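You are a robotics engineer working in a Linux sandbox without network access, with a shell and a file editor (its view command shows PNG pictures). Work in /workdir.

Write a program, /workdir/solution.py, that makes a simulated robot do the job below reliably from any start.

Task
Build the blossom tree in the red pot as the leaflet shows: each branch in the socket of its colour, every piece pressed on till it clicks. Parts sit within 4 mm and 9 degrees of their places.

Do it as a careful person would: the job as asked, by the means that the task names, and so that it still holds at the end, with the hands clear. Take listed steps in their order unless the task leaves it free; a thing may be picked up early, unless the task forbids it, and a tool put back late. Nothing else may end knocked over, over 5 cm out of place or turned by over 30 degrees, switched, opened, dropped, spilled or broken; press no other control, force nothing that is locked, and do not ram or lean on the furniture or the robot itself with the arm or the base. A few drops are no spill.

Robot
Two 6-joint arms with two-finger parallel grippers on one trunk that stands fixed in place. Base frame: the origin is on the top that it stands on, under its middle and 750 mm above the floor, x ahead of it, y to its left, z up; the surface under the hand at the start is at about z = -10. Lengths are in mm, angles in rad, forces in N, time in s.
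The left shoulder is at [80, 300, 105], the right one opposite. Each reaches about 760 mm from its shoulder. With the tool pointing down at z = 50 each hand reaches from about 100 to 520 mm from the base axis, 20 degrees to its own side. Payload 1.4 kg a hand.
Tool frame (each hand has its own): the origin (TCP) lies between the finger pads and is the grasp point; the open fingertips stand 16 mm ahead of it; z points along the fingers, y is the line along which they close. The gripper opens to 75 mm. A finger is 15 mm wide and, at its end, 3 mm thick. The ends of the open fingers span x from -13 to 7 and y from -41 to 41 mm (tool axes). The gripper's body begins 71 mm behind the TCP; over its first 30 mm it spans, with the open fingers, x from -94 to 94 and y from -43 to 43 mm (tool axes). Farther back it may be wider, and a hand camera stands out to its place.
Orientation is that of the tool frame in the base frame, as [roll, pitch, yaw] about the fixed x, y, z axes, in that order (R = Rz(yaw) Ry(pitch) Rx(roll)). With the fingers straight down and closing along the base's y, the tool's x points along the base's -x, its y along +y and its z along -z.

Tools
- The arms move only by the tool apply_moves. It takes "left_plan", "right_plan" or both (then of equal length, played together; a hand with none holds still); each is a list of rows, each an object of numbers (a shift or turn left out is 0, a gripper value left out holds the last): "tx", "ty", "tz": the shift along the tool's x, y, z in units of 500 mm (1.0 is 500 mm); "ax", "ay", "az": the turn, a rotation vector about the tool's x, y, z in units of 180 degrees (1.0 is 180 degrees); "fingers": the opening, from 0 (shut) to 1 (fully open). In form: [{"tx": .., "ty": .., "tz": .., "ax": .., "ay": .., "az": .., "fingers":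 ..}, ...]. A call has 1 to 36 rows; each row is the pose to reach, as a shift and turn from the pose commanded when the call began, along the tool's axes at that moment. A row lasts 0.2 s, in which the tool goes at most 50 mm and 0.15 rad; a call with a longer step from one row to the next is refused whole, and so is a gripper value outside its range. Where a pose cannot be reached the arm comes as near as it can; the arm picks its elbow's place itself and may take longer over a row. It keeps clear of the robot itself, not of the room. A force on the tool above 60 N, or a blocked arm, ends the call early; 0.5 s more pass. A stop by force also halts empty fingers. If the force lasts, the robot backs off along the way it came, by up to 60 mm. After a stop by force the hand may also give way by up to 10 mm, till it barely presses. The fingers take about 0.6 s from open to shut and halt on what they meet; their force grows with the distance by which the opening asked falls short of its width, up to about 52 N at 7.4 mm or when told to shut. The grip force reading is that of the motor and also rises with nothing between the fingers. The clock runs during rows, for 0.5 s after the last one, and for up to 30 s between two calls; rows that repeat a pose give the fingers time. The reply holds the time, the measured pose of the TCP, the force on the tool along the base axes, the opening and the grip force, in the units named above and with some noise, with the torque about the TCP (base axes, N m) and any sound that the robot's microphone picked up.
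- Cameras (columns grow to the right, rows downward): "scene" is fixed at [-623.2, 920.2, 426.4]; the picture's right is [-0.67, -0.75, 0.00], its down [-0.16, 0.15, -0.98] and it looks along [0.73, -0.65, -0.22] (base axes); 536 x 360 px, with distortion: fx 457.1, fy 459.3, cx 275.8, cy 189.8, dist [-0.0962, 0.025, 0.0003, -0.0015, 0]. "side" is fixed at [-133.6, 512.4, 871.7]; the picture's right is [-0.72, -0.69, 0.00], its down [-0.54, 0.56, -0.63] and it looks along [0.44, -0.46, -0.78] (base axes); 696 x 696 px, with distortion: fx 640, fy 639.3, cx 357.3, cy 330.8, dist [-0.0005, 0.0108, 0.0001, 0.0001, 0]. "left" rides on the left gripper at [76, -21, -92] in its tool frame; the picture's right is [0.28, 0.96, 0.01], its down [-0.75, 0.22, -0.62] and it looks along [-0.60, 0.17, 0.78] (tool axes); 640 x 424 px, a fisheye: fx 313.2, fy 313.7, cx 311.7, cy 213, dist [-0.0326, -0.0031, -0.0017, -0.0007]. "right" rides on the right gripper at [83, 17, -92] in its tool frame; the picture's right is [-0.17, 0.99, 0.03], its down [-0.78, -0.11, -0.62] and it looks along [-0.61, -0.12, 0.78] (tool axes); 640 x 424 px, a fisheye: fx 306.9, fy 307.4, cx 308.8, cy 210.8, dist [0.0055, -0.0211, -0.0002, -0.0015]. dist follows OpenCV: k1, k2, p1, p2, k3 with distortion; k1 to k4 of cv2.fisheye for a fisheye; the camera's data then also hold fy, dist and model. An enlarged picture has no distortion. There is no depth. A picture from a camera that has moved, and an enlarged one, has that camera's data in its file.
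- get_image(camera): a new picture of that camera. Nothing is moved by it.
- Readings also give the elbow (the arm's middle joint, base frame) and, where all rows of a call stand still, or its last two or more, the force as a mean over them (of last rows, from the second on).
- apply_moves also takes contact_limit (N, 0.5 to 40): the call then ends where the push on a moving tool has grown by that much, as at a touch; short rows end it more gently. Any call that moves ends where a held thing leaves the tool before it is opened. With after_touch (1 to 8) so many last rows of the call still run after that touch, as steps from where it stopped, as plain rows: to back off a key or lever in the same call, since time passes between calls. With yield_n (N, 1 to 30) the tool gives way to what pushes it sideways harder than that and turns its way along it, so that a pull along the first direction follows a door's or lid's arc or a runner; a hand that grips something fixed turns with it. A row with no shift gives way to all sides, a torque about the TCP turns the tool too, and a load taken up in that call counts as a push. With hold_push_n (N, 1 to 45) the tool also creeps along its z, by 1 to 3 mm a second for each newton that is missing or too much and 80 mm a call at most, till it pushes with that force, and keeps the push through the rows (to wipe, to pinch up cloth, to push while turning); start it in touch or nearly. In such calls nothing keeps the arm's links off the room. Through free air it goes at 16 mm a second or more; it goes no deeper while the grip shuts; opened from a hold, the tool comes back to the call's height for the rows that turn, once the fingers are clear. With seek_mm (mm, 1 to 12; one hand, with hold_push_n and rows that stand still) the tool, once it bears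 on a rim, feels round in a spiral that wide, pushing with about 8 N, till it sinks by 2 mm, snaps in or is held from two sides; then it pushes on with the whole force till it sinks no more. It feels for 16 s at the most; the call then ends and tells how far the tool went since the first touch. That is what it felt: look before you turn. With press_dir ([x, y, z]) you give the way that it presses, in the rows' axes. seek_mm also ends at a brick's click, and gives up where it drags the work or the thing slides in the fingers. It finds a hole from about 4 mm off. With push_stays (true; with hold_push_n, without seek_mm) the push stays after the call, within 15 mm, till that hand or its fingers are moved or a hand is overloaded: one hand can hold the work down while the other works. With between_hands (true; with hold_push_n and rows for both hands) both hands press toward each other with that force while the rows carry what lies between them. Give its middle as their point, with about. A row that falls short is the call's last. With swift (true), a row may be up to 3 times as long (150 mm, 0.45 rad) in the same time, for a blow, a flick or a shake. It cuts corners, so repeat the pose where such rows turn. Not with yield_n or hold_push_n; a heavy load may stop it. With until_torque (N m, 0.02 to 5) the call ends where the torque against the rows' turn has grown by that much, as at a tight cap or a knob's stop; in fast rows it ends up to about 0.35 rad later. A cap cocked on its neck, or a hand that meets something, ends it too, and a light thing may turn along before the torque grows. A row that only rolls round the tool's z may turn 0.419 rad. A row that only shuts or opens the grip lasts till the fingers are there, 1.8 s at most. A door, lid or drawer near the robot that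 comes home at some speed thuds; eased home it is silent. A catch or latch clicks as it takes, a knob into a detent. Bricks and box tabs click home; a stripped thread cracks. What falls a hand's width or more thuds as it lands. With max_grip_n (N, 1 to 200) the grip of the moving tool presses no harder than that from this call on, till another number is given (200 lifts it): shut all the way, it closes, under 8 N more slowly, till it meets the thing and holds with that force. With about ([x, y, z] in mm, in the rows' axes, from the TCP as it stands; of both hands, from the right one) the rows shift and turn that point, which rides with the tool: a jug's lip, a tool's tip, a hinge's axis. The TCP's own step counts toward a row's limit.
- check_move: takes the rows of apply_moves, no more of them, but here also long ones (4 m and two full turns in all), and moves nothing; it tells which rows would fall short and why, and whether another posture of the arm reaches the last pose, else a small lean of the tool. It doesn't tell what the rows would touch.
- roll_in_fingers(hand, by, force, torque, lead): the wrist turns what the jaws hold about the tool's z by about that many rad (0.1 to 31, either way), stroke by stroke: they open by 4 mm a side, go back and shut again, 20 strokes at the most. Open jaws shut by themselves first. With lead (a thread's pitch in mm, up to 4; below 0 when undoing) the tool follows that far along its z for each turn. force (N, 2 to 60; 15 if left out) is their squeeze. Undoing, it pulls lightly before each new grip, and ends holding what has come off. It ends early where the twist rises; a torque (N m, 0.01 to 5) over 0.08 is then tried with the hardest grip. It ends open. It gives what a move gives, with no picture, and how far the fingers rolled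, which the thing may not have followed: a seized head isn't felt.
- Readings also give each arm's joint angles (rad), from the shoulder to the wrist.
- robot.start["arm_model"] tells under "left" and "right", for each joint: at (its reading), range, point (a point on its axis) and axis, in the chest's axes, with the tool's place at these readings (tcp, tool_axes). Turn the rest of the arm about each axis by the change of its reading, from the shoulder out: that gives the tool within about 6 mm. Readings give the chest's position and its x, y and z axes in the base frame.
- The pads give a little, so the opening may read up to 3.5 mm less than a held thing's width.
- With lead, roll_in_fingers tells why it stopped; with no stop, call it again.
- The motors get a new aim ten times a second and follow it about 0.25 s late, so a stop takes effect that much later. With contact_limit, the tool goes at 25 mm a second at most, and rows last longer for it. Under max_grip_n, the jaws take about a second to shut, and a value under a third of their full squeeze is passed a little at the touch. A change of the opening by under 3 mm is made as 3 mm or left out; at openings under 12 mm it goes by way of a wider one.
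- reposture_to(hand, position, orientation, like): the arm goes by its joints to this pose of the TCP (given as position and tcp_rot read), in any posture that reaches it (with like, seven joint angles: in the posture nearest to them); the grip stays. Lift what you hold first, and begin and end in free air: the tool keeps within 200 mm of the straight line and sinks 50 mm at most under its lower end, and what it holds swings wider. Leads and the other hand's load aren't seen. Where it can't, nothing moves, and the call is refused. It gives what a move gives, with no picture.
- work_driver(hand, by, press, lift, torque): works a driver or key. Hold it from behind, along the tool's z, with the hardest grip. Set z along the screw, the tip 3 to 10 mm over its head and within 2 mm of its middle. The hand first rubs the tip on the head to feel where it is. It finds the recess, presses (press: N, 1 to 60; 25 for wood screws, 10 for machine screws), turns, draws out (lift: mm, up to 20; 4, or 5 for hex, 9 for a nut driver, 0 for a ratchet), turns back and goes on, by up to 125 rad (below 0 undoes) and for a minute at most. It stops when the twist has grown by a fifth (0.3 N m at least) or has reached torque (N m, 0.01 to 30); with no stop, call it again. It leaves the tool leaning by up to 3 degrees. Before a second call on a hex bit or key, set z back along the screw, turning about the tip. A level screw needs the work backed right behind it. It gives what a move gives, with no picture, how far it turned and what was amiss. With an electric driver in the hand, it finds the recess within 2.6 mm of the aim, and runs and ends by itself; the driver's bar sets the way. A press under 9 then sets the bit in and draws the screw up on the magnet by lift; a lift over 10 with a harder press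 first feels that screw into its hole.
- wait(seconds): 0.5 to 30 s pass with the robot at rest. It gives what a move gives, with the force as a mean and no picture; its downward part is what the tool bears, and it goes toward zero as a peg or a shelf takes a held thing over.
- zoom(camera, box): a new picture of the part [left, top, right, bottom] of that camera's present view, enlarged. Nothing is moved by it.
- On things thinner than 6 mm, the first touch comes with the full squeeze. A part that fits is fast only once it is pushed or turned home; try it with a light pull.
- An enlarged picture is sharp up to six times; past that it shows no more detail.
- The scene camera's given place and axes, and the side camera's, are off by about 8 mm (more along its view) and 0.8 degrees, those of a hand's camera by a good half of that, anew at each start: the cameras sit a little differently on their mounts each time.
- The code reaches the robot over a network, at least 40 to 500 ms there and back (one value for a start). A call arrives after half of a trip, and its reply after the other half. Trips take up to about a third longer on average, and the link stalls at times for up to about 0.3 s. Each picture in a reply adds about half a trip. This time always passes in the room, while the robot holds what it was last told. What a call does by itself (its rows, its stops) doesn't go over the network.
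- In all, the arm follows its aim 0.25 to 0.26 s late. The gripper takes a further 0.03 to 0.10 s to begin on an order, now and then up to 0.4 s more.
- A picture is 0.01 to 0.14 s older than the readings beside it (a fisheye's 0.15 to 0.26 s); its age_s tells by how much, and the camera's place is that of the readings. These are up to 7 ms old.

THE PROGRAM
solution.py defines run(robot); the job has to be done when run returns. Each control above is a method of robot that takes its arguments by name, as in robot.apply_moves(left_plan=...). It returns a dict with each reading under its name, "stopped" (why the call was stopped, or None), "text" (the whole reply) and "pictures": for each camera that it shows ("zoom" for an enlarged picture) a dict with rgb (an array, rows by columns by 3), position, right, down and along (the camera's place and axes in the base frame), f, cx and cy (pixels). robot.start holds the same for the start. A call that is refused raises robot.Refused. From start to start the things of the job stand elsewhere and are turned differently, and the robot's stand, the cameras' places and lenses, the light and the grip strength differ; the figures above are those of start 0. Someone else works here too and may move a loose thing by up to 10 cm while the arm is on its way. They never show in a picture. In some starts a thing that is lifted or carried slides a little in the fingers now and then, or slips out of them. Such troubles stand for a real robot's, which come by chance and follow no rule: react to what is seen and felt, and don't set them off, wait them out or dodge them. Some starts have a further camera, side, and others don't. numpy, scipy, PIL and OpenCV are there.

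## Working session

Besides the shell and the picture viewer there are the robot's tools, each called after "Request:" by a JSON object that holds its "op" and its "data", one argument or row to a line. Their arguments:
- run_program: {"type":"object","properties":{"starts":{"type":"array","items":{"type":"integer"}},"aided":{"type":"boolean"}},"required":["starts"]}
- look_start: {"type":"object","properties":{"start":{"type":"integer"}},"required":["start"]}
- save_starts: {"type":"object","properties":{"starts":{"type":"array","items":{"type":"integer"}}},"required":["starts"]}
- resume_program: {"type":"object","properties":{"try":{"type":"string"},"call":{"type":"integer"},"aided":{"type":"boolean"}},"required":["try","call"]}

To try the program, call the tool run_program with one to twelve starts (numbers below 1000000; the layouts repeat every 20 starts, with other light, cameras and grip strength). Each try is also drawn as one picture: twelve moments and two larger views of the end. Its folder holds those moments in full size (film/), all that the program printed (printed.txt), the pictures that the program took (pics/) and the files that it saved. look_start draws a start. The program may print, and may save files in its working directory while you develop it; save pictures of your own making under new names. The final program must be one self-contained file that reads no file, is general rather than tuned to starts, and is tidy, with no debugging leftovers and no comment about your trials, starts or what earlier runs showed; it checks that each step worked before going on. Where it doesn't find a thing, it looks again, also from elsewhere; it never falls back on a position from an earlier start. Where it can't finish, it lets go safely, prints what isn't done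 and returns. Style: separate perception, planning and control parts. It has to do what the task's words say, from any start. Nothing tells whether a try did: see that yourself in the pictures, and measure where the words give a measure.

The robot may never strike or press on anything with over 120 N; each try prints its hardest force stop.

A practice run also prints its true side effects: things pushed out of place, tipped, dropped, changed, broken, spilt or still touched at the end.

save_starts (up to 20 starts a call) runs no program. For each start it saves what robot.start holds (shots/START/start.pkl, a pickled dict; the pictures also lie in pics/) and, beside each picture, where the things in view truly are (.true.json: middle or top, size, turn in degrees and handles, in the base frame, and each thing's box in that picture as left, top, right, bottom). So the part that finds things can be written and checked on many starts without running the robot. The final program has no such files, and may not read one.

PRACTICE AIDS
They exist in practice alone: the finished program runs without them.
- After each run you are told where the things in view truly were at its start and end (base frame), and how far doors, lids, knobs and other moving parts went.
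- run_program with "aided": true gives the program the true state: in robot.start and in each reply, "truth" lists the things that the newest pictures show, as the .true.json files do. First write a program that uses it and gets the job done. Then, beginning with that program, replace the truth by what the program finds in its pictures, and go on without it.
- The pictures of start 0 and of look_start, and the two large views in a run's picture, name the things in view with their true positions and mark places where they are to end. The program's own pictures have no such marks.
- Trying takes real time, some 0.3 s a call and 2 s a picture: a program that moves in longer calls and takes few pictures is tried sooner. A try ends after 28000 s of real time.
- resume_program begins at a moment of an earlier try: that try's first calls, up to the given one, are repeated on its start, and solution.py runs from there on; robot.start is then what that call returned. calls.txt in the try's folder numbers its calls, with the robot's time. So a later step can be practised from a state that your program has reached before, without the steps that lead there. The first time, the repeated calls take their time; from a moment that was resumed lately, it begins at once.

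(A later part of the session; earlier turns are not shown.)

```bash
cd /workdir; cat src/40_planning.py src/50_control.py
```

```text
# ======================================================================================
# Planning: free space, paths, viewpoints and grasps
# ======================================================================================

FAR = 40.0  # clearances beyond this are not told apart
JOINT_MARGIN = 0.05


def moved_balls(frames, balls):
    centres = carry(frames, balls[:, :3])
    return np.concatenate([centres, np.broadcast_to(balls[:, 3:], centres.shape[:-1] + (1,))], -1)


def ball_gaps(first, second):
    return (cdist(first[:, :3], second[:, :3]) - second[:, 3]).min(1) - first[:, 3]


class Space:
    """What one arm, with what it holds, has to keep clear of at this moment."""

    def __init__(self, belief, arm, opening=None, ignore=()):
        self.arm, self.table, self.boxes, self.clumps = arm, belief.table, list(belief.fixtures), []
        self.hand = hand_balls(arm.opening if opening is None else opening, arm.mount[:3, 3])
        for thing in belief.things:
            if thing in ignore:
                continue
            balls, frame = belief.scale * thing.shape.balls, thing.pose()
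            self.boxes += [(frame @ pose(at=belief.scale * middle[:3, 3]), belief.scale * half)
                           for middle, half in thing.shape.boxes]
            if thing.holder is arm:
                self.hand = np.vstack([self.hand, moved_balls(thing.local, balls)])
            elif len(balls):
                self.clumps.append(moved_balls(frame, balls))
        for other in belief.arms:
            if other is not arm and other not in ignore:
                frames = [other.base @ frame for frame in links(other.joints())[:5]] + [other.pose()]
                parts = LINK_BALLS + [hand_balls(other.opening, other.mount[:3, 3])]
                self.clumps += [moved_balls(f, b + [0, 0, 0, 10]) for f, b in zip(frames, parts)]
        middles = [clump[:, :3].mean(0) for clump in self.clumps]
        self.bounds = [(m, (norm(c[:, :3] - m, axis=1) + c[:, 3]).max())
                       for m, c in zip(middles, self.clumps)]

    def gaps(self, balls):
        """The clearance of each ball."""
        centres, radii = balls[:, :3], balls[:, 3]
        gaps = np.minimum(centres[:, 2] - self.table - radii, FAR)
        for middle, half in self.boxes:
            beyond = abs(carry(inverse(middle), centres)) - half
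            gaps = np.minimum(gaps, norm(np.maximum(beyond, 0), axis=1) - radii)
        for clump, (middle, radius) in zip(self.clumps, self.bounds):
            near = cdist(centres, [middle])[:, 0] - radii - radius < gaps
            if near.any():
                gaps[near] = np.minimum(gaps[near], ball_gaps(balls[near], clump))
        return gaps

    def clearance(self, joints):
        """The least clearance of the arm in each posture, from the room and from itself."""
        joints = np.atleast_2d(joints)
        frames = [self.arm.base @ frame for frame in links(np.nan_to_num(joints))]
        hand = moved_balls(frames[5] @ TOOL_AT_ZERO, self.hand)
        limbs = [moved_balls(frame, balls) for frame, balls in zip(frames, LINK_BALLS)]
        moving = np.concatenate(limbs[1:] + [hand], 1)
        gaps = self.gaps(moving.reshape(-1, 4)).reshape(len(joints), -1).min(1)
        own = [ball_gaps(h, body).min() for h, body in zip(hand, np.concatenate(limbs[:2], 1))]
        return np.where((self.arm.room(joints) > JOINT_MARGIN / 2) & (np.array(own) > 0), gaps, -FAR)

    def in_sight(self, eye, target, spare):
        """Whether nothing stands between an eye and the surroundings of a target."""
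        near = target + spare * unit(eye - target)
        ray = ball_row([*near, 4], [*eye, 1], 30)
        return all(ball_gaps(ray, clump).min() > 0 for clump in self.clumps)


def plan_path(space, start, goal, gap, rng, rounds=250):
    """Joint postures from start to goal that keep a gap, or as much of it as the ends allow."""
    ends = np.array([start, goal])
    end_gaps = space.clearance(ends) - 0.7

    def free_part(a, b):
        way = np.linspace(a, b, int(norm(b - a) / 0.02) + 2)
        for first in range(0, len(way), 16):
            part = way[first:first + 16]
            need = np.minimum(gap, (end_gaps + 25 * cdist(part, ends)).min(1))
            blocked = space.clearance(part) < need
            if blocked.any():
                return way[max(0, first + blocked.argmax() - 3)], False
        return b, True

    def grow(tree, towards):
        branch = min(tree, key=lambda path: norm(path[-1] - towards))
        reached, whole = free_part(branch[-1], towards)
        tree.append(branch + [reached])
        return whole

    trees, joined = ([[start]], [[goal]]), False
    if grow(trees[0], goal):
        return [start, goal]
    for attempt in range(rounds):
        first, second = trees[attempt % 2], trees[1 - attempt % 2]
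        sampled = start + rng.uniform(-0.1, 1.1) * (goal - start) + rng.normal(0, 0.25, 6)
        grow(first, sampled - rng.uniform(0, 0.5) * np.array([0, 0.5, 1, 0, 0, 0]))
        joined = grow(second, first[-1][-1])
        if joined:
            break
    if not joined:
        return None
    rest, path = trees[0][-1][1:] + trees[1][-1][::-1], [start]
    while rest:
        skip = next((i for i in range(len(rest) - 1, 0, -1) if free_part(path[-1], rest[i])[1]), 0)
        path, rest = path + [rest[skip]], rest[skip + 1:]
    return path


def viewpoints(space, target, distance, gap, rng, cost=None, spare=25.0, count=3000):
    """Postures from which the arm's camera sees a target past its fingers, the best first.

    cost(joints, directions) rates postures; by default the nearest one is the best.
    """
    arm = space.arm
    outward = target - arm.base[:3, 3]
    turns = tool_turn(np.arctan2(outward[1], outward[0]) + rng.uniform(-1.9, 1.9, count),
                      rng.uniform(-0.3, 1.0, count), rng.normal(0, 0.25, count))
    rays = unit(np.c_[rng.uniform(-0.3, 0.3, count), rng.uniform(-0.42, -0.2, count), np.ones(count)])
    in_tool = carry(arm.mount, rays * rng.uniform(*distance, (count, 1)))
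    tools = pose(turns, target - (turns @ in_tool[..., None])[..., 0])
    joints = arm.joints_for(tools)
    usable = (arm.room(joints) > 2 * JOINT_MARGIN) & (abs(joints[:, 4]) < 1.1)
    joints, eyes = joints[usable], (tools[usable] @ arm.mount)[:, :3, 3]
    costs = cost(joints, unit(target - eyes)) if cost else norm(joints - arm.joints(), axis=1)
    for i in np.argsort(costs):
        if space.clearance(joints[i])[0] >= gap and space.in_sight(eyes[i], target, spare):
            yield joints[i]


def fingertips_at(point, headings, tilts, rolls=(0,)):
    """Tool poses with the fingers' ends at a point, for all combinations of angles in degrees."""
    angles = np.meshgrid(headings, tilts, rolls, indexing="ij")
    return pose(tool_turn(*(a.ravel() * DEG for a in angles)), point) @ pose(at=-FINGERTIP)


def fingertips_on(point):
    """Tool poses in which the lowest corner of the shut fingers rests on a point."""
    tools = fingertips_at((0, 0, 0), range(0, 360, 15), (10, 20, 30, 40), (-15, 0, 15))
    corners = carry(tools, FINGERTIP + block([(3.8, 0.9, -1.8)]))
    lowest = corners[np.arange(len(tools)), corners[..., 2].argmin(1)]
    return pose(at=point - lowest + 1.8 * Z) @ tools


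def rate_tools(space, tools, rise, way=40.0):
    """Rates tool poses to work at, from 0 (unusable) to 1; gives the best way out of each too."""
    arm, ratings, ways = space.arm, np.zeros(len(tools)), np.zeros((len(tools), 3))
    joints = arm.joints_for(tools)
    room = np.minimum(arm.room(joints), arm.room(arm.joints_for(raised(tools, rise))))
    usable = np.flatnonzero((room > JOINT_MARGIN) & (abs(joints[:, 4]) < 1.1))
    if not len(usable):
        return ratings, ways
    gaps = space.clearance(joints[usable])
    for i, gap in zip(usable[gaps > 1], gaps[gaps > 1]):
        back = -tools[i, :3, 2]
        for out in way * unit(np.array([Z + back, Z, back, back + tools[i, :3, 0]])):
            along = space.clearance(arm.joints_for(pose(at=np.outer([0.25, 0.5, 1], out)) @ tools[i]))
            rating = (min(gap, along.min(), 0.7 * along[-1], 7.5) - 1) / 6.5
            rating *= np.tanh(room[i] / 0.17)
            if rating > ratings[i]:
                ratings[i], ways[i] = rating, out
            if along.min() >= min(gap, 7.5) and along[-1] > 11:
                break
    return ratings, ways
# ======================================================================================
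# Control: moving the soft arms, gripping, pressing and taking pictures
# ======================================================================================


class Trouble(Exception):
    """A step did not work out; it may be tried again."""


def frame_of(axes, at):
    return pose(Rotation.from_matrix(np.array(axes, float).T).as_matrix(), at)


def camera_frame(data):
    return frame_of([data["right"], data["down"], data["along"]], data["position"])


def rows_needed(start, end):
    step = inverse(start) @ end
    return max(norm(step[:3, 3]) / 40, norm(turn_vector(step)) / 0.13)


class Hand:
    """Drives one arm by joint aims, which it sends as tool poses."""

    def __init__(self, robot, belief, side):
        self.robot, self.side, self.reply, self.heard = robot, side, robot.start, ""
        self.from_base = pose(at=-SHOULDERS[side])
        self.lens = robot.get_image(camera=side)["pictures"][side]
        self.mount = inverse(self.measured()) @ self.from_base @ camera_frame(self.lens)
        self.aim = joints_for(self.measured())
        self.arm = Arm(belief, side, self.mount, self.aim)
        belief.arms.append(self.arm)
        self.swing = self.aim[0]  # of the first link, beyond the backlash
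        self.drag, self.bias = np.zeros((2, 6))  # the way that friction acts; the rest of the lag

    def value(self, name):
        return np.array(self.reply[f"{self.side}_{name}"], float)

    def measured(self):
        rotation = Rotation.from_euler("xyz", self.value("tcp_rot")).as_matrix()
        return self.from_base @ pose(rotation, self.value("position"))

    def reading_of(self, tool):
        joints = joints_for(tool)
        self.swing = np.clip(self.swing, joints[0] - SWING_BACKLASH, joints[0] + SWING_BACKLASH)
        return np.r_[self.swing, joints[1:]]

    def sync(self):
        self.arm.read(self.reading_of(self.measured()), float(self.value("opening")))

    def play(self, aims, opening=None, **options):
        """Runs through joint aims, one for each row."""
        steps = [self.aim]
        for aim in aims:
            if not np.isfinite(aim).all():
                raise Trouble("a pose is out of reach")
            count = int(rows_needed(tool_pose(steps[-1]), tool_pose(aim)) / 1.1) + 1
            steps += list(np.linspace(steps[-1], aim, count + 1)[1:])
        for first in range(1, len(steps), 36):
            self.send(np.array(steps[first:first + 36]), opening, options)

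    def send(self, aims, opening, options):
        steps = inverse(tool_pose(self.aim)) @ tool_pose(aims)
        rows = [dict(zip(("tx", "ty", "tz", "ax", "ay", "az"), map(float, row)))
                for row in np.c_[steps[:, :3, 3] / 500, turn_vector(steps) / np.pi]]
        if opening is not None:
            rows[0]["fingers"] = float(np.clip(opening / FULL_OPENING, 0, 1))
        try:
            self.reply = self.robot.apply_moves(**{f"{self.side}_plan": rows}, **options)
        except self.robot.Refused as refusal:
            raise Trouble(f"a move was refused: {refusal}") from None
        self.sync()
        self.heard += str(self.reply.get("heard") or "")
        short = any("out of reach" in key for key in self.reply)
        if short or self.reply["stopped"]:
            self.aim = self.arm.reading
            raise Trouble(self.reply["stopped"] or "the arm fell short")
        self.aim = aims[-1]

    def follow(self, path, opening=None, pace=1.0):
        """Goes along true joint postures and slows down at each of them."""
        corners, aims = [self.aim] + [self.arm.reading_for(joints) for joints in path[1:]], []
        for start, end in zip(corners, corners[1:]):
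            tools = tool_pose(np.linspace(start, end, 9))
            length = sum(rows_needed(a, b) for a, b in zip(tools, tools[1:])) / pace
            count = np.arange(int(1.1 * length) + 3)
            speeds = np.minimum(np.minimum(count, count[::-1]) + 1, 3)
            aims += list(start + np.outer(np.cumsum(speeds) / speeds.sum(), end - start))
        self.play(aims + 2 * aims[-1:], opening)
        self.drag = np.clip(self.drag + (corners[-1] - corners[-2]) / JOINT_FRICTION, -1, 1)
        self.bias = 0.6 * (self.aim - self.arm.reading - self.drag * JOINT_FRICTION)

    def creep(self, tools, opening=None):
        """Goes through true tool poses, aiming past each by the lag that friction causes."""
        arm, aims, last = self.arm, [], self.arm.reading
        for joints in arm.joints_for(tools):
            wanted = arm.reading_for(joints)
            self.drag = np.clip(self.drag + np.nan_to_num(wanted - last) / (0.12 * DEG), -1, 1)
            aims.append(wanted + self.bias + self.drag * JOINT_FRICTION)
            last = wanted
        self.play(aims + aims[-1:], opening)
        self.bias = self.bias + 0.5 * np.clip(last - arm.reading, -0.25 * DEG, 0.25 * DEG)

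    def line(self, goal, step=6.0, opening=None):
        """Goes straight to a true tool pose, by a step for each row and slower at the end."""
        start = self.arm.pose()
        count = int(40 * rows_needed(start, goal) / step + 0.5) + 1
        self.creep(between(start, goal, 1 - np.linspace(1, 0, count + 1)[1:] ** 1.5), opening)

    def settle(self, goal, point, within=0.4):
        """Homes in on a true tool pose, till a point of the tool is right above or below its place."""
        for _ in range(6):
            miss = carry(goal, point) - carry(self.arm.pose(), point)
            if norm(miss[:2]) < within and abs(miss[2]) < 1.2:
                break
            self.line(goal)

    def grip(self, opening, force=200):
        self.play([self.aim], opening, max_grip_n=force)

    def strain(self, point, force):
        """How far past the joints the aims have to lie for a force at a point."""
        base = inverse(self.arm.base)
        torques = joint_torques(self.arm.joints(), carry(base, point), base[:3, :3] @ force)
        return torques / JOINT_STIFFNESS

    def press(self, point, forces, stir=0.15):
        """Pushes down at a point, harder and harder till there is a click; tells if there was.

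        The push leans round in a narrow cone, which frees a peg that jams in its socket.
        """
        rest, per_newton = self.aim, np.array([self.strain(point, axis) for axis in (X, Y, Z)])
        cone = stir * np.sin(np.linspace(0, np.pi, 18))[:, None] * np.tile(ring(6), (3, 1)) - Z
        self.heard, last = "", 0.0
        for force in forces:
            pushes = np.vstack([np.outer(np.linspace(last, force, 4)[1:], -Z), force * cone])
            self.play(rest + pushes @ per_newton)
            last = force
            if self.clicked():
                break
        self.play(rest - np.outer(np.linspace(last, 0, 6)[1:], per_newton[2]))
        return self.clicked()

    def clicked(self):
        return "snap" in self.heard or "click" in self.heard

    def picture(self, target, size):
        """An enlarged picture of a ball around a target."""
        height, width = np.shape(self.lens["rgb"])[:2]
        seen = carry(inverse(self.arm.camera()), target)
        angle = np.arctan2(norm(seen[:2]), seen[2])
        middle = [self.lens["cx"], self.lens["cy"]] + self.lens["f"] * angle * unit(seen[:2])
        half = np.full(2, np.clip(self.lens["f"] * size / 2 / norm(seen), 50, 0.45 * height))
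        middle = np.clip(middle, half, [width, height] - half)
        corners = [float(v) for v in np.r_[middle - half, middle + half]]
        data = self.robot.zoom(camera=self.side, box=corners)["pictures"]["zoom"]
        reading = self.reading_of(self.from_base @ camera_frame(data) @ inverse(self.mount))
        return Picture(data, self.arm, reading, self.arm.opening)

    def wide_picture(self):
        return self.picture(carry(self.arm.pose(), 200 * Z), 1000.0)
```

```bash
cd /workdir; cat src/60_job.py src/70_fitting.py
```

```text
# ======================================================================================
# The job
# ======================================================================================

ROBOT_FIXTURES = [box((-200, -65, -50), (65, 65, 700)), box((15, -410, -50), (105, 410, 25))]
UNSEEN_GROUND = [box((130, -700, -50), (700, 900, 75)), box((310, -30, 0), (700, 270, 160)),
                 box((420, -400, 0), (800, 900, 270))]
# Where a hand goes to overlook the table: its bearing from the shoulder and its heading, degrees.
LOOKOUTS = {"left": ((-45, -45), (-15, -15), (25, 25), (5, 105)),
            "right": ((55, 55), (25, 25), (-10, -10))}
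PARKED = {"left": (25, 25), "right": (-10, -10)}
KIT_AREA, FLOWER_AREA = ((110, 500), (-120, 620)), ((100, 540), (-540, 120))


def furniture(trunk, branches):
    """Boxes around the stand, the racks, the leaflet, the wall and the neighbouring work place."""
    leaning = pose(about(Y, 14 * DEG), (62, 0, -TRUNK_IN_STAND))
    leaflet = box((0, -580, -40), (300, 120, 300))
    around_stand = [box((-27, -38, -40), (27, 38, 0)), (leaning @ leaflet[0], leaflet[1]),
                    box((260, -900, -40), (600, 1200, 900)), box((-300, 375, -40), (300, 1200, 25)),
                    box((100, 430, -40), (300, 1200, 270))]
    parts = [(trunk, part) for part in around_stand]
    parts += [(branch, box((-19, -50, -40), (28, 50, 5))) for branch in branches]
    return [(upright(thing.pose()[:3, 3], yaw_of(thing.pose())) @ middle, half)
            for thing, (middle, half) in parts]


class Crew:
    """Both hands with what they know: moves that avoid the room, and looking at things."""

    def __init__(self, robot):
        self.belief, self.rng = Belief(), np.random.default_rng(0)
        self.belief.fixtures = ROBOT_FIXTURES + UNSEEN_GROUND
        self.hands = [Hand(robot, self.belief, side) for side in SHOULDERS]
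        self.left, self.right = self.hands

    def space(self, hand, **options):
        return Space(self.belief, hand.arm, **options)

    def go(self, hand, goals, gap=14.0, opening=None, tries=3):
        """Moves to the first of some postures that a free path leads to."""
        space = self.space(hand, opening=opening)
        for goal, _ in zip(goals, range(tries)):
            path = plan_path(space, hand.arm.joints(), goal, gap, self.rng)
            if path:
                hand.follow(path, opening)
                return True
        return False

    def face(self, hand, target, distance, gap=14.0, opening=None, **options):
        """Brings a hand's camera to where it sees a target."""
        space = self.space(hand, opening=opening)
        return self.go(hand, viewpoints(space, target, distance, gap, self.rng, **options), gap,
                       opening)

    def lookout(self, hand, bearing, heading):
        """A high posture near the shoulder from which a hand overlooks the table."""
        tool = pose(tool_turn(0, 0.16) @ about(Z, (bearing - heading) * DEG), (235, 0, 80))
        return hand.arm.offset + joints_for(upright((0, 0, 0), bearing * DEG) @ tool)

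    def other(self, hand):
        return self.left if hand is self.right else self.right

    def park(self, hand):
        goal = self.lookout(hand, *PARKED[hand.side])
        if norm(goal - hand.arm.joints()) > 0.1 and not self.go(hand, [goal]):
            raise Trouble(f"the {hand.side} hand has no free way back")

    def reach(self, hand, tool, gap=12.0, opening=None):
        if not self.go(hand, [hand.arm.joints_for(tool)], gap, opening):
            raise Trouble(f"the {hand.side} hand has no free way")

    def look(self, hand, things, target=None, size=None):
        picture = hand.picture(things[0].centre() if target is None else target,
                               size or 1.25 * things[0].shape.size)
        return observe(self.belief, picture, things)


class Survey:
    """Finds the parts and calibrates the arms on them."""

    def __init__(self, crew):
        self.crew, self.belief, self.seen_from = crew, crew.belief, {}

    def learn_camera(self, hand):
        """Draws the hand back, then finds the camera's colour cast and its place on the hand."""
        arm = hand.arm
        for lookout in ((0, 0),) + LOOKOUTS[hand.side]:
            hand.follow([arm.joints(), self.crew.lookout(hand, *lookout)], opening=30)
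            arm.gains = np.ones(3)
            arm.gains = grey_gains(hand.wide_picture().rgb)
            pictures = []
            for opening in (30, FULL_OPENING):
                hand.play([hand.aim], opening)
                pictures.append(hand.picture(carry(arm.pose(), 5 * Z), opening + 45))
            if fit_mount(self.belief, pictures):
                return
        raise Trouble(f"the {hand.side} camera does not show the fingers")

    def overlook(self, hand, lookouts):
        pictures = []
        for bearing, heading in lookouts:
            self.crew.go(hand, [self.crew.lookout(hand, bearing, heading)])
            pictures.append(hand.wide_picture())
        return pictures

    def fresh_view(self, hand, target, size, distance, gap, stride=1.0):
        """A picture of a target from a posture unlike those that the hand has looked from."""
        earlier = self.seen_from.setdefault(hand.side, [hand.arm.joints()])
        self.crew.face(hand, target, distance, gap, spare=0.75 * distance[0],
                       cost=lambda joints, _: (abs(cdist(joints, earlier).min(1) - stride)
                                               + 0.2 * norm(joints - earlier[-1], axis=1)))
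        earlier.append(hand.arm.joints())
        return hand.picture(target, size)

    def find(self, hand, name, shape, colour, height, yaws, pictures, doubt=3.0, **search):
        """Adds a thing to the belief; looks again from other places till it is found."""
        belief = self.belief
        thing = belief.add(name, shape, upright((-500, 0, 0)), height)
        for aside in (0, -15, 15, -30):
            if aside:
                pictures = self.overlook(hand, np.add(LOOKOUTS[hand.side], aside))
            before, results = belief.snapshot(), []
            for _, frame in sweep(belief, pictures, shape, height, KIT_AREA, yaws, **search):
                for picture in pictures:
                    thing.stand(frame, height, doubt)
                    share = observe(belief, picture, [thing]).get(thing, 0)
                    if share and colour_share(belief, picture, thing, colour) > 0.5:
                        results.append((share * picture.share_shown(thing), belief.snapshot()))
                    belief.restore(before)
            share, state = max(results, key=lambda result: result[0], default=(0, None))
            if share > 0.55:
                belief.restore(state)
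                hand.sync()
                return thing
        raise Trouble(f"the {name} was not found")

    def calibrate(self, hand, things, gap):
        """Learns an arm's errors from several views of some things."""
        belief, pictures = self.belief, []
        unknown = belief.cov.copy()
        for stride in (0.0, 0.5, 0.9, 1.3, 1.3, 1.3):
            target = np.mean([thing.centre() for thing in things], 0)
            pictures.append(self.fresh_view(hand, target, 270, (190, 280), gap, stride))
            observe(belief, pictures[-1], things)
        # The first updates were linearised far from the truth, so the pictures are taken in anew.
        belief.cov = unknown
        for picture in pictures:
            observe(belief, picture, things)
        self.crew.go(hand, [self.crew.lookout(hand, *LOOKOUTS[hand.side][0])], gap)

    def find_wood(self):
        """Finds the pot, the trunk and the branches, and from them the furniture around."""
        crew, belief, left = self.crew, self.belief, self.crew.left
        for hand in crew.hands:
            self.learn_camera(hand)
        pot = self.find(left, "pot", pot_shape(), "dark", POT_HEIGHT, np.arange(-60, 61, 6) * DEG,
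                        self.overlook(left, LOOKOUTS["left"][:1]), 20.0,
                        sizes=np.linspace(0.85, 1.15, 7), cell=3.0)
        self.calibrate(left, [pot], 30.0)
        pictures = self.overlook(left, LOOKOUTS["left"])
        trunk = self.find(left, "trunk", trunk_shape(), "bark", TRUNK_IN_STAND,
                          np.arange(0, 360, 6) * DEG, pictures)
        branches = {colour: self.find(left, f"{colour} branch", branch_shape(colour), colour,
                                      BRANCH_IN_RACK, np.arange(0, 360, 3) * DEG, pictures)
                    for colour in SOCKETS}
        for branch in branches.values():
            branch.loosen(0, DEG)
        for thing in [*branches.values(), trunk]:
            belief.fixtures = ROBOT_FIXTURES + furniture(trunk, branches.values())
            picture = self.fresh_view(left, thing.centre(), 1.3 * thing.shape.size, (150, 240), 30.0)
            observe(belief, picture, belief.things)
        belief.fixtures = ROBOT_FIXTURES + furniture(trunk, branches.values())
        crew.go(left, [crew.lookout(left, 0, 0)])
        belief.fixtures.append(box((100, -600, -50), (600, 0, 40)))
        self.calibrate(crew.right, [pot, trunk], 35.0)
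        belief.fixtures.pop()
        return pot, trunk, branches

    def find_flowers(self, hand, wanted):
        """Adds as many flowers of each kind as are wanted, or as several looks show."""
        belief, found = self.belief, []
        for aside in (0, 12, -12):
            pictures = self.overlook(hand, np.add(LOOKOUTS[hand.side], aside))
            height = belief.scale * (BOARD_HEIGHT + FLOWER_HEAD)
            spots = [spot for picture in pictures
                     for spot in spot_flowers(belief, picture, FLOWER_AREA, height)]
            for score, kind, place in sorted(spots, key=lambda spot: -spot[0]):
                free = self.crew.space(hand).gaps(np.array([[*place, 10]]))[0] > 0
                if free and score > 0.34 and sum(f.name == kind for f in found) < wanted[kind]:
                    found.append(belief.add(kind, flower_shape(kind), upright(place), BOARD_HEIGHT))
            if len(found) == sum(wanted.values()):
                break
        return found
class Part:
    """A place on the tree, the thing that goes there, and how that is handled."""

    def __init__(self, name, thing, holder, seat):
        self.name, self.thing, self.holder, self.nominal_seat = name, thing, holder, seat
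        self.belief, self.clicked = holder.belief, False

    def seat(self):
        return self.holder.pose() @ pose(self.nominal_seat[:3, :3],
                                         self.belief.scale * self.nominal_seat[:3, 3])

    def offset(self):
        return inverse(self.seat()) @ self.thing.pose()

    def height(self):
        return self.offset()[2, 3]

    def tool_at(self, height):
        """Where the hand that holds the thing has to be for it to hover over its seat."""
        return self.seat() @ pose(at=height * Z) @ inverse(self.thing.local)


class TrunkPart(Part):
    depth, nose, turns = TRUNK_PEG, -TRUNK_PEG * Z, (0,)
    opening, width, squeeze = 31, 15.3, 200
    held_forces, top, forces = (14, 20, 27, 35, 45), None, ()

    def grips(self):
        return fingertips_at(self.belief.scale * np.array([-2, -3, 88]), (-90, 90), range(0, 41, 8))


class BranchPart(Part):
    depth, nose, turns = BRANCH_PEG, -BRANCH_PEG * Z, (0,)
    opening, width, squeeze = 17, 9.0, 200
    held_forces, top, forces = (), BRANCH_CUBE_TOP * Z, (10, 14, 20, 27, 35, 45, 55)

    def __init__(self, colour, branch, trunk):
        super().__init__(f"{colour} branch", branch, trunk, SOCKETS[colour])
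        self.colour = colour

    def grips(self):
        """Across the limb beyond the fork, where the shut fingers miss the twigs."""
        scale, balls, tools = self.belief.scale, self.thing.shape.balls, []
        curve = limb_curve(BRANCH_LIMBS["tip"] * branch_stretch(self.colour))
        for share in np.linspace(0.735, 0.885, 5):
            heading = np.arctan2(*curve(share, 1)[1::-1]) / DEG / 2
            tools.append(fingertips_at(scale * curve(share)[:3], (heading, heading + 180),
                                       range(-15, 41, 3), (-8, 0, 8)))
        tools = np.concatenate(tools) @ pose(at=7 * Z)
        fingers = moved_balls(tools, hand_balls(scale * self.width, np.zeros(3) - 200 * Z))
        twigs = scale * balls[balls[:, 2] > 25]
        return tools[[ball_gaps(twigs, shut).min() > -0.5 for shut in fingers]]


class FlowerPart(Part):
    depth, nose, turns = PIN_HEIGHT, np.zeros(3), range(0, 360, 15)
    opening, width, squeeze = 44, 28.0, 10
    held_forces, top, forces = (4, 6, 8, 11), 19 * Z, (4, 6, 8, 11, 15)

    def grips(self):
        return fingertips_at(self.belief.scale * 16 * Z, self.turns, (15, 25, 35)) @ pose(at=7 * Z)


class Fitter:
    """Picks up parts, puts them on their seats and presses them home."""

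    def __init__(self, crew):
        self.crew, self.belief = crew, crew.belief

    def rate_grips(self, hand, part):
        """The best grip for both picking and placing: its rating, the grip, and the way to it."""
        thing, grips, idle = part.thing, part.grips(), [self.crew.other(hand)]
        picking, ways = rate_tools(self.crew.space(hand, opening=part.opening, ignore=idle),
                                   thing.pose() @ grips, part.depth + 6)
        before = self.belief.snapshot()
        thing.holder, thing.local = None, part.seat()
        placing, _ = rate_tools(self.crew.space(hand, opening=part.opening, ignore=idle),
                                thing.pose() @ grips, part.depth + 6)
        self.belief.restore(before)
        ratings = picking * np.tile(placing.reshape(len(part.turns), -1).max(0), len(part.turns))
        best = ratings.argmax()
        return ratings[best], grips[best], ways[best]

    def see(self, hand, part, shift, spin):
        """Looks at a part's thing, which may have moved a little; tells whether it is there."""
        thing = part.thing
        thing.loosen(shift, spin, hand.arm.pose() if thing.holder is hand.arm else None)
        picture = hand.picture(thing.centre(), 1.25 * thing.shape.size + 20)
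        return thing in observe(self.belief, picture, [thing])

    def pick(self, hand, part):
        thing, arm = part.thing, hand.arm
        rating, grip, way = self.rate_grips(hand, part)
        if rating <= 0:
            raise Trouble(f"there is no room to grip the {thing.name}")
        self.crew.park(self.crew.other(hand))
        self.crew.reach(hand, pose(at=way) @ thing.pose() @ grip, opening=part.opening)
        for share in (0.4, 0.0):
            if not self.see(hand, part, [0.5, 0.5, 0.2], 0.5 * DEG):
                raise Trouble(f"the {thing.name} is not where it was")
            hand.line(pose(at=share * way) @ thing.pose() @ grip)
        hand.settle(thing.pose() @ grip, FINGERTIP, 1.0)
        hand.grip(0, part.squeeze)
        if abs(arm.opening - self.belief.scale * part.width) > 6:
            raise Trouble(f"the fingers missed the {thing.name}")
        thing.hand_to(arm)
        hand.line(raised(arm.pose(), part.depth + 8))
        if not self.see(hand, part, 1.0, 3 * DEG):
            raise Trouble(f"the {thing.name} is not in the hand")

    def watch(self, hands, part):
        """Measures a thing against its seat."""
        thing, seat = part.thing, part.seat()[:3, 3]
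        tree = [t for t in self.belief.things if t.root() is part.holder.root() and t is not thing]
        for hand in hands:
            shares = self.crew.look(hand, [thing] + tree, (seat + thing.centre()) / 2,
                                    thing.shape.size + 50)
        return shares

    def bring(self, hand, part):
        """Carries a thing to above its seat and brings the other hand's camera to watch it."""
        crew, thing, helper = self.crew, part.thing, self.crew.other(hand)
        turned = upright((0, 0, 0), np.array(part.turns) * DEG)
        before, held = self.belief.snapshot(), inverse(thing.local)
        thing.holder, thing.local = None, part.seat()
        ratings, ways = rate_tools(crew.space(hand, opening=part.opening),
                                   part.seat() @ turned @ held, part.depth + 6)
        self.belief.restore(before)
        bends = norm(hand.arm.joints_for(part.seat() @ turned @ held)[:, 4:], axis=1)
        best = np.argmax(ratings * (1 - 0.1 * np.nan_to_num(bends)))
        part.nominal_seat = part.nominal_seat @ turned[best]
        crew.reach(hand, part.tool_at(part.depth + 8), 10.0)
        target = part.seat()[:3, 3] + part.depth * Z
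        own = unit(target - hand.arm.camera()[:3, 3])
        crew.face(helper, target, (140, 260), cost=lambda joints, directions: (
            abs(directions @ own) + 0.15 * norm(joints - helper.arm.joints(), axis=1)))
        return ways[best] if ratings[best] > 0 else 40 * Z

    def insert(self, hand, part):
        thing, depth = part.thing, self.belief.scale * part.depth
        hands = [hand, self.crew.other(hand)]
        thing.loosen(0.7, 1.5 * DEG, hand.arm.pose())
        self.watch(hands, part)
        for _ in range(6):
            hand.line(part.tool_at(depth + 2.5))
            thing.loosen(0.2, 0.5 * DEG, hand.arm.pose())
            self.watch(hands, part)
            hand.settle(part.tool_at(depth + 2), carry(thing.local, self.belief.scale * part.nose))
            hand.line(part.tool_at(depth - 6), 2.0)
            if part.height() < depth - 3.2:
                hand.line(part.tool_at(0.5), 3.0)
                if part.height() < 4:
                    return
        raise Trouble(f"the {part.name} does not go on")

    def release(self, hand, part, way):
        part.thing.hand_to(part.holder)
        hand.grip(part.opening)
        hand.line(pose(at=way) @ hand.arm.pose(), 8.0)
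        part.thing.loosen(1.0, 2 * DEG)
        self.watch([hand, self.crew.other(hand)], part)

    def push_home(self, hand, part):
        """Presses a thing on with the shut fingers."""
        crew, thing = self.crew, part.thing
        tools = fingertips_on(self.belief.scale * part.top)
        ratings, ways = rate_tools(crew.space(hand, opening=0), raised(part.seat() @ tools, 8), 10)
        best = np.argmax(-ratings * tools[:, 2, 2])

        def tool():
            return pose(at=thing.point(part.top) - carry(part.seat(), self.belief.scale * part.top)
                        ) @ part.seat() @ tools[best]

        crew.reach(hand, pose(at=ways[best] + 5 * Z) @ tool(), 10.0, opening=0)
        hand.line(raised(tool(), 6))
        self.watch([hand], part)
        hand.settle(raised(tool(), 2.5), FINGERTIP)
        hand.line(raised(tool(), -0.5), 2.0)
        part.clicked = hand.press(thing.point(part.top), part.forces)
        hand.line(raised(tool(), 6))
        hand.line(pose(at=ways[best]) @ hand.arm.pose(), 8.0)
        thing.loosen(1.0, 2 * DEG)
        self.watch([hand, crew.other(hand)], part)

    def fit(self, hand, part):
        self.pick(hand, part)
        way = self.bring(hand, part)
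        hand.heard = ""
        self.insert(hand, part)
        part.clicked = hand.clicked() or (part.held_forces
                                          and hand.press(part.seat()[:3, 3], part.held_forces))
        self.release(hand, part, way)
        if not part.clicked and part.forces:
            self.push_home(hand, part)
```

```bash
cd /workdir/dev; cat build.py dbg.py e1.py e2.py e3.py ed.py lg.sh m.py; ls ../runs
```

```text
import sys,glob
src='\n\n'.join(open(f).read() for f in sorted(glob.glob('/workdir/src/*.py')))
open('/workdir/dev/core.py','w').write(src)
if len(sys.argv)>1:
    if sys.argv[1]=='final': open('/workdir/solution.py','w').write(src)
    else: open('/workdir/solution.py','w').write("import sys; sys.path.insert(0,'/workdir/dev')\n"+open(sys.argv[1]).read())
from core import *
import core,pickle,time,os
np.set_printoptions(precision=2,suppress=True,linewidth=170)
def draw(belief,pic,owners=None,size=533,text='',crop=False):
    owners=owners or belief.things+belief.arms
    os_=outlines(belief,pic,owners);tc=inverse(pic.arm.camera())
    for o in os_: o.place(pic,tc)
    x0=np.zeros(2);sd=pic.size.max()
    if crop and os_:
        u=np.vstack([o.pixels for o in os_]);lo,hi=u.min(0)-15,u.max(0)+15;sd=(hi-lo).max();x0=(lo+hi)/2-sd/2
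    k=size/sd;im=cv2.warpAffine(pic.rgb[...,::-1],np.array([[k,0,-k*x0[0]],[0,k,-k*x0[1]]]),(size,size),flags=cv2.INTER_LINEAR)
    im=(255*(np.clip(im,0,255)/255)**.75).astype(np.uint8)
    for o in os_:
        r,s=find_edges(pic,o,max(2.5,.5*o.per_mm))
        for u,a,b in zip(o.pixels,r,s):
            cv2.circle(im,tuple(int(v) for v in np.round((u-x0)*k*16)),13,(255,255,0) if b>.08 and abs(a)<max(1.2,.3*o.per_mm) else (255,0,255),-1,cv2.LINE_AA,4)
    im=np.ascontiguousarray(im[::-1,::-1])
    cv2.putText(im,text,(4,14),0,.45,(0,0,0),3);cv2.putText(im,text,(4,14),0,.45,(255,255,255),1)
    return im
def sheet(ims,name='a',cols=3):
    ims=list(ims);ims+=[ims[0]*0]*(-len(ims)%cols)
    cv2.imwrite(f'/workdir/view/{name}.png',np.vstack([np.hstack(ims[i:i+cols]) for i in range(0,len(ims),cols)]))
def p6(T): return np.r_[T[:3,3],Rotation.from_matrix(T[:3,:3]).as_euler('xyz',degrees=True)]
def nm(o): return getattr(o,'name',None) or o.side
def sh(s): return ' '.join(f'{nm(o)}:{v:.2f}' for o,v in s.items())
def armstr(a): return f'{a.side} off{a.offset/DEG} sag{a.sag/DEG} base{p6(a.base)}'
class Log:
    f=None;n=0;calls=0;t0=time.time();depth=0;time=0
def log(*a):
    if Log.f is None: Log.f=open('log.txt','w')
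    print(f'[{Log.calls} {Log.time:.0f}s {time.time()-Log.t0:.0f}]',*a,file=Log.f,flush=True)
class Spy:
    def __init__(s,r): s.r=r;s.start=r.start;s.Refused=r.Refused
    def __getattr__(s,k):
        if k.startswith('__') or k=='r': raise AttributeError(k)
        def f(**kw):
            Log.calls+=1;r=getattr(s.r,k)(**kw);Log.time=r.get('time',Log.time)
            x={k:v for k,v in r.items() if not k.startswith(('left_','right_','chest','truth','text','time','pictures','left joints','right joints')) and v}
            if x and k=='apply_moves': log('REPLY',x)
            if r.get('truth'): Log.truth=r['truth']
            return r
        return f
    def __getstate__(s): return {}
def hook(job=None):
    """log every picture once, with the belief as it stands when the next robot call is made"""
    ob,lo,pi,se=core.observe,core.locate,Hand.picture,Hand.send;pend=[]
    def flush():
        for p in pend:
            B=p.arm.belief
            if hasattr(p,'txt'): cv2.imwrite(f'ov_{p.n:04d}.jpg',draw(B,p,size=640,text=f'{p.n} {p.arm.side} {p.txt}'))
        pend.clear()
    def observe(B,p,o):
        s=ob(B,p,o)
        if not Log.depth: p.txt=sh(s);log('see',p.n,p.arm.side,p.txt,'| miss' if not s else '','s=%.4f'%B.scale)
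        return s
    def locate(B,p,t,*a,**k):
        Log.depth+=1;s=lo(B,p,t,*a,**k);Log.depth-=1;p.txt=f'loc {t.name}:{s:.2f}';log('locate',p.n,p.arm.side,p.txt);return s
    def picture(s,*a,**k):
        flush();p=pi(s,*a,**k);p.n=Log.calls;pend.append(p);p.txt=''
        if getattr(Log,'keep',1):
            rgb=p.rgb;p.rgb=None;pickle.dump(p,open(f'pic_{p.n:04d}.pkl','wb'));p.rgb=rgb
        return p
    def send(s,*a,**k): flush();return se(s,*a,**k)
    core.observe=observe;core.locate=locate;Hand.picture=picture;Hand.send=send;Log.flush=flush;log('start')
def loadpic(run,n):
    import glob
    d=glob.glob(f'/workdir/runs/{run}')[0];p=pickle.load(open(f'{d}/pic_{n:04d}.pkl','rb'))
    p.rgb=cv2.GaussianBlur((cv2.imread(sorted(glob.glob(f'{d}/pics/*_zoom.png'),key=lambda f:int(f.split('/')[-1].split('_')[0]))[sorted(glob.glob(f'{d}/pic_*.pkl')).index(f'{d}/pic_{n:04d}.pkl')-len(glob.glob(f'{d}/pic_*.pkl'))])[...,::-1]*p.arm.gains).astype(np.float32),(0,0),.8);return p
def save(name,**st):
    Log.flush();pickle.dump(st,open(f'ck_{name}.pkl','wb'));log('CHECKPOINT',name,Log.calls)
def load(run,name,robot):
    st=pickle.load(open(f'/workdir/runs/{run}/ck_{name}.pkl','rb'));sp=Spy(robot)
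    for h in st['crew'].hands: h.robot=sp;h.reply=robot.start;h.__dict__.setdefault('swing',h.arm.reading[0]);h.__dict__.setdefault('drag',np.zeros(6));h.__dict__.setdefault('bias',np.zeros(6))
    return st
def rep(h): return f"{h.side} F{h.value('contact_force')} op{h.value('opening')} g{h.value('gripper_force')} tcp{p6(h.arm.pose())}"
def picns(r): return sorted(int(f[-8:-4]) for f in __import__('glob').glob(f'/workdir/runs/{r}/pic_*.pkl'))
class NoRobot: start={};Refused=Exception
def trace():
    import functools
    def wrap(cls,name,post=None):
        f=getattr(cls,name)
        @functools.wraps(f)
        def g(s,*a,**k):
            for x in a:
                if isinstance(x,Part): Log.part=x
            try: r=f(s,*a,**k)
            except Trouble as t: log('TROUBLE in',name,t);raise
            if post: log(name,post(s,a,k,r))
            return r
        setattr(cls,name,g)
    def off():
        p=getattr(Log,'part',None)
        if p is None or p.thing is None: return ''
        o=p6(p.offset());return f'off{o.round(1)}' if norm(o[:3])<40 else ''
    def st(h): return f"{h.side[0]} F{h.value('contact_force').round().astype(int)} op{h.value('opening')} g{h.value('gripper_force'):.0f} {off()}"
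    wrap(Hand,'line',lambda s,a,k,r:f'e{(s.arm.pose()-a[0])[:3,3].round(1)} {st(s)}')
    wrap(Hand,'grip',lambda s,a,k,r:st(s))
    pl=Hand.play
    def play(s,aims,*a,**k):
        pl(s,aims,*a,**k)
        if __import__('sys')._getframe(1).f_code.co_name=='press': log(' push',s.value('contact_force').round(),s.value('opening'))
    Hand.play=play
    wrap(Fitter,'rate_grips',lambda s,a,k,r:f'{a[0].side} {a[1].name} {r[0]:.2f} {p6(r[1]).round()} {r[2].round()}')
    wrap(Fitter,'watch',lambda s,a,k,r:off())
    for n in ('pick','bring','insert','release','push_home'): wrap(Fitter,n,lambda s,a,k,r:f'DONE {a[1].name} {off()} clicked={a[1].clicked} local{p6(a[1].thing.local).round(1)}')
from dbg import *
def run(robot):
    hook();crew=Crew(Spy(robot));S=Survey(crew);B=crew.belief
    try:
        pot,trunk,br=S.find_wood()
    except Trouble as t: print(t);Log.flush();return
    for a in B.arms: log(armstr(a),a.gains)
    for t in B.things: log('THING',t.name,p6(t.pose()),(t.pose()[2,3]-B.table)/B.scale,p6(inverse(trunk.pose())@t.pose()))
    S.overlook(crew.right,LOOKOUTS['right']);
    save('wood',crew=crew,pot=pot,trunk=trunk,br=br)
from dbg import *
def run(robot):
    hook();trace();st=load('018_start0','planted',robot);crew=st['crew'];B=crew.belief;L,R=crew.hands;pot,trunk,br=st['pot'],st['trunk'],st['br'];s=B.scale
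    trunk.shape=trunk_shape();B.fixtures.pop()
    for c in br: br[c].shape=branch_shape(c)
    F=Fitter(crew);crew.park(L);st['fl']=Survey(crew).find_flowers(R,dict(blossom=10,sprig=4));log(len(st['fl']))
    for c in SOCKETS: F.fit(L,BranchPart(c,br[c],trunk));save(c,**st)
    crew.park(L);crew.park(R)
    save('four',**st);log('end')
from dbg import *
def run(robot):
    hook();crew=Crew(Spy(robot));L,R=crew.hands;rng=np.random.default_rng(1);out=[]
    for h,sg in ((L,1),(R,-1)):
        h.follow([h.arm.joints(),crew.lookout(h,-30*sg,-30*sg)]);n=0
        while n<(350 if sg>0 else 120):
            T=pose(tool_turn(sg*rng.uniform(-170,100)*DEG,rng.uniform(-5,50)*DEG,rng.normal(0,.2)),(rng.uniform(120,340),sg*rng.uniform(-120,260),rng.uniform(-30,190)))
            q=h.arm.joints_for(T)
            if joint_room(q)<.02: continue
            n+=1;steps=inverse(tool_pose(h.aim))@tool_pose(np.linspace(h.aim,q,5)[1:])
            rows=[dict(zip(("tx","ty","tz","ax","ay","az"),map(float,row))) for row in np.c_[steps[:,:3,3]/500,turn_vector(steps)/np.pi]]
            r=robot.check_move(**{h.side+'_plan':rows});out.append((h.side,q,r['text'],h.mount))
            if n==1: log(r)
        h.follow([h.arm.joints(),crew.lookout(h,10*sg,10*sg)])
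    pickle.dump(out,open('chk.pkl','wb'))
    for k in range(3):
        L.play([L.aim+[.1,0,0,0,0,0],L.aim,L.aim]);log((L.aim-L.arm.reading)/DEG)
        T=inverse(L.from_base)@tool_pose(L.aim)
        L.reply=robot.reposture_to(hand='left',position=[float(x) for x in T[:3,3]],orientation=[float(x) for x in Rotation.from_matrix(T[:3,:3]).as_euler('xyz')]);L.sync();log('rep',(L.aim-L.arm.reading)/DEG,L.reply['time'])
def sub(f,a,b):
    import glob
    f=glob.glob(f'/workdir/src/{f}*')[0] if f[0].isdigit() else f
    s=open(f).read();assert s.count(a)==1,(f,a,s.count(a));open(f,'w').write(s.replace(a,b,1))
def swap(f,start,end,new):
    import glob
    f=glob.glob(f'/workdir/src/{f}*')[0] if f[0].isdigit() else f
    s=open(f).read();assert s.count(start)==1,(start,s.count(start));i=s.index(start);j=s.index(end,i+len(start)) if end else len(s);open(f,'w').write(s[:i]+new+s[j:])
#!/bin/bash
sed 's/ tcp[^]]*]//; s/ s=.*//; s/  */ /g; s/\[ /[/g; s/ branch//g; s/^\[\([0-9]*\) [^]]*\]/\1/; s/:0\./:/g' /workdir/runs/$1/log.txt | cut -c1-${2:-130}
import sys,cv2,numpy as np
# usage: m.py out cols width files...
out,cols,w=sys.argv[1],int(sys.argv[2]),int(sys.argv[3]); fs=sys.argv[4:]
ims=[]
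for f in fs:
    im=cv2.imread(f)
    s=w/im.shape[1]
    im=cv2.resize(im,None,fx=s,fy=s,interpolation=cv2.INTER_AREA if s<1 else cv2.INTER_CUBIC)
    cv2.putText(im,f.split('/')[-1][:-4],(4,14),0,0.5,(0,0,0),3);cv2.putText(im,f.split('/')[-1][:-4],(4,14),0,0.5,(255,255,255),1)
    ims.append(im)
rows=[]
for i in range(0,len(ims),cols):
    r=ims[i:i+cols]; h=max(x.shape[0] for x in r)
    R=np.zeros((h,w*cols,3),np.uint8)
    for j,x in enumerate(r): R[:x.shape[0],j*w:j*w+min(w,x.shape[1])]=x[:,:w]
    rows.append(R)
cv2.imwrite('/workdir/view/'+out+'.png',np.vstack(rows))
002_start5
003_start5
004_start0
005_start0
006_start1
006_start11
006_start14
006_start8
007_start3
008_start0
009_start0
010_start0
011_start0
011_start10
011_start12
011_start14
011_start15
011_start18
012_start0
013_start0
013_start14
013_start18
013_start7
014_start0
014_start14
014_start18
015_start0
016_start0
017_start0
018_start0
019_start21
019_start22
019_start23
019_start24
019_start25
019_start28
019_start29
019_start31
019_start34
019_start38
020_start0
021_start0
022_start0
023_start0
024_start0
```

```bash
cd /workdir/dev; ls ../runs/022_start0 | head -60; ls ../runs/022_start0/film; ./lg.sh 022_start0 | tail -70
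```

```text
calls.txt
film
film.png
log.txt
ov_0003.jpg
ov_0005.jpg
ov_0007.jpg
ov_0009.jpg
ov_0011.jpg
ov_0015.jpg
ov_0019.jpg
ov_0020.jpg
ov_0022.jpg
ov_0023.jpg
ov_0028.jpg
ov_0029.jpg
ov_0032.jpg
ov_0043.jpg
pic_0003.pkl
pic_0005.pkl
pic_0007.pkl
pic_0009.pkl
pic_0011.pkl
pic_0015.pkl
pic_0019.pkl
pic_0020.pkl
pic_0022.pkl
pic_0023.pkl
pic_0028.pkl
pic_0029.pkl
pic_0032.pkl
pic_0043.pkl
pic_0044.pkl
pics
printed.txt
solution.py
00_222s.png
01_234s.png
02_234s.png
03_247s.png
04_261s.png
05_261s.png
06_276s.png
07_276s.png
08_292s.png
09_312s.png
10_312s.png
11_318s.png
0 start
7 14
7 rate_grips left blue 0.15 [63. -3. 22. 180. 10. -0.] [0. -4. 40.]
9 see 9 left blue:91 
10 line e[-0.2 -1.5 -0.8] l F[0 0 2] op17.3 g0 
11 see 11 left blue:84 
12 line e[-0.5 0.3 0. ] l F[0 0 0] op17.3 g0 
13 grip l F[-1 -1 0] op9.4 g52 
14 line e[0.2 -0.1 -1.1] l F[0 -1 -1] op9.2 g52 
15 see 15 left blue:67 
15 pick DONE blue clicked=False local[-57.8 -4.9 32.2 -180. 10.2 2.4]
18 bring DONE blue off[1.6 -1.9 24.2 -0. 0. 0.7] clicked=False local[-57.8 -4.9 32.2 -180. 10.2 2.4]
19 see 19 left blue:72 pot:87 trunk:71 
20 see 20 right blue:78 pot:77 trunk:76 
20 watch off[1.3 -4.8 24.2 -1.3 0. 2.7]
21 line e[-0.1 -0.2 0.1] l F[-1 1 0] op9.1 g52 off[-0.1 0.1 17.7 -0.3 0.1 0. ]
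22 see 22 left blue:74 pot:78 trunk:83 
23 see 23 right blue:75 pot:74 trunk:74 
23 watch off[0.2 0.3 17.7 -0.3 0.1 -0. ]
24 line e[0.3 -0.1 0.5] l F[-1 0 1] op9.1 g52 off[-0.2 0.1 9.3 -0. -0.2 -0.2]
25 line e[-0.2 -0.5 1.6] l F[2 -1 1] op9.1 g52 off[-0.3 0.6 2.2 0.2 0.1 -0.1]
25 insert DONE blue off[-0.3 0.6 2.2 0.2 0.1 -0.1] clicked=False local[-58.5 -2.4 32.4 178.5 10.2 0.5]
26 grip l F[2 0 1] op17.2 g0 off[-0.3 0.6 2.2 0.2 0.1 -0.1]
27 line e[0.3 0.1 -1.7] l F[-1 0 -1] op17.2 g0 off[-0.3 0.6 2.2 0.2 0.1 -0.1]
28 see 28 left blue:81 pot:84 trunk:91 
29 see 29 right blue:82 pot:71 trunk:74 
29 watch off[0.7 0.1 1.9 -0.9 3. 1.1]
29 release DONE blue off[0.7 0.1 1.9 -0.9 3. 1.1] clicked=() local[-12.7 28.7 49.1 -0.9 3. 114.6]
31 line e[-0.2 -0.1 1.8] l F[0 0 0] op0.0 g39 off[0.7 0.1 1.9 -0.9 3. 1.1]
32 see 32 left blue:76 pot:89 trunk:86 
32 watch off[0.6 0.1 1.9 -0.9 3. 1.1]
33 line e[-0.4 0. -0.4] l F[0 1 1] op0.0 g38 off[0.6 0.1 1.9 -0.9 3. 1.1]
34 line e[1.3 -1. 2.1] l F[0 1 2] op0.0 g39 off[0.6 0.1 1.9 -0.9 3. 1.1]
35 push l F[-1 1 10] op0.0 g39 off[0.6 0.1 1.9 -0.9 3. 1.1]
36 push l F[-2 0 12] op0.0 g39 off[0.6 0.1 1.9 -0.9 3. 1.1]
37 push l F[-2 -1 19] op0.0 g39 off[0.6 0.1 1.9 -0.9 3. 1.1]
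38 push l F[0 2 24] op0.0 g39 off[0.6 0.1 1.9 -0.9 3. 1.1]
39 REPLY {'heard': 'snap'}
39 push l F[0 1 30] op0.0 g39 off[0.6 0.1 1.9 -0.9 3. 1.1]
40 push l F[0 2 4] op0.0 g39 off[0.6 0.1 1.9 -0.9 3. 1.1]
41 line e[-0.8 0.9 -2.5] l F[-1 0 -1] op0.0 g39 off[0.6 0.1 1.9 -0.9 3. 1.1]
42 line e[0.5 -0.8 -0.9] l F[-2 -1 1] op0.0 g40 off[0.6 0.1 1.9 -0.9 3. 1.1]
43 see 43 left blue:75 pot:95 trunk:83 
44 see 44 right blue:82 pot:71 trunk:75 
44 watch off[0.1 -0. 0.6 -0.1 -0.2 1.1]
44 push_home DONE blue off[0.1 -0. 0.6 -0.1 -0.2 1.1] clicked=True local[-12.3 28.3 47.9 -0.1 -0.2 114.6]
44 rate_grips left red 0.00 [63. -2. 22. -172. -5. 179.] [3. -2. 40.]
44 TROUBLE in pick there is no room to grip the red
```

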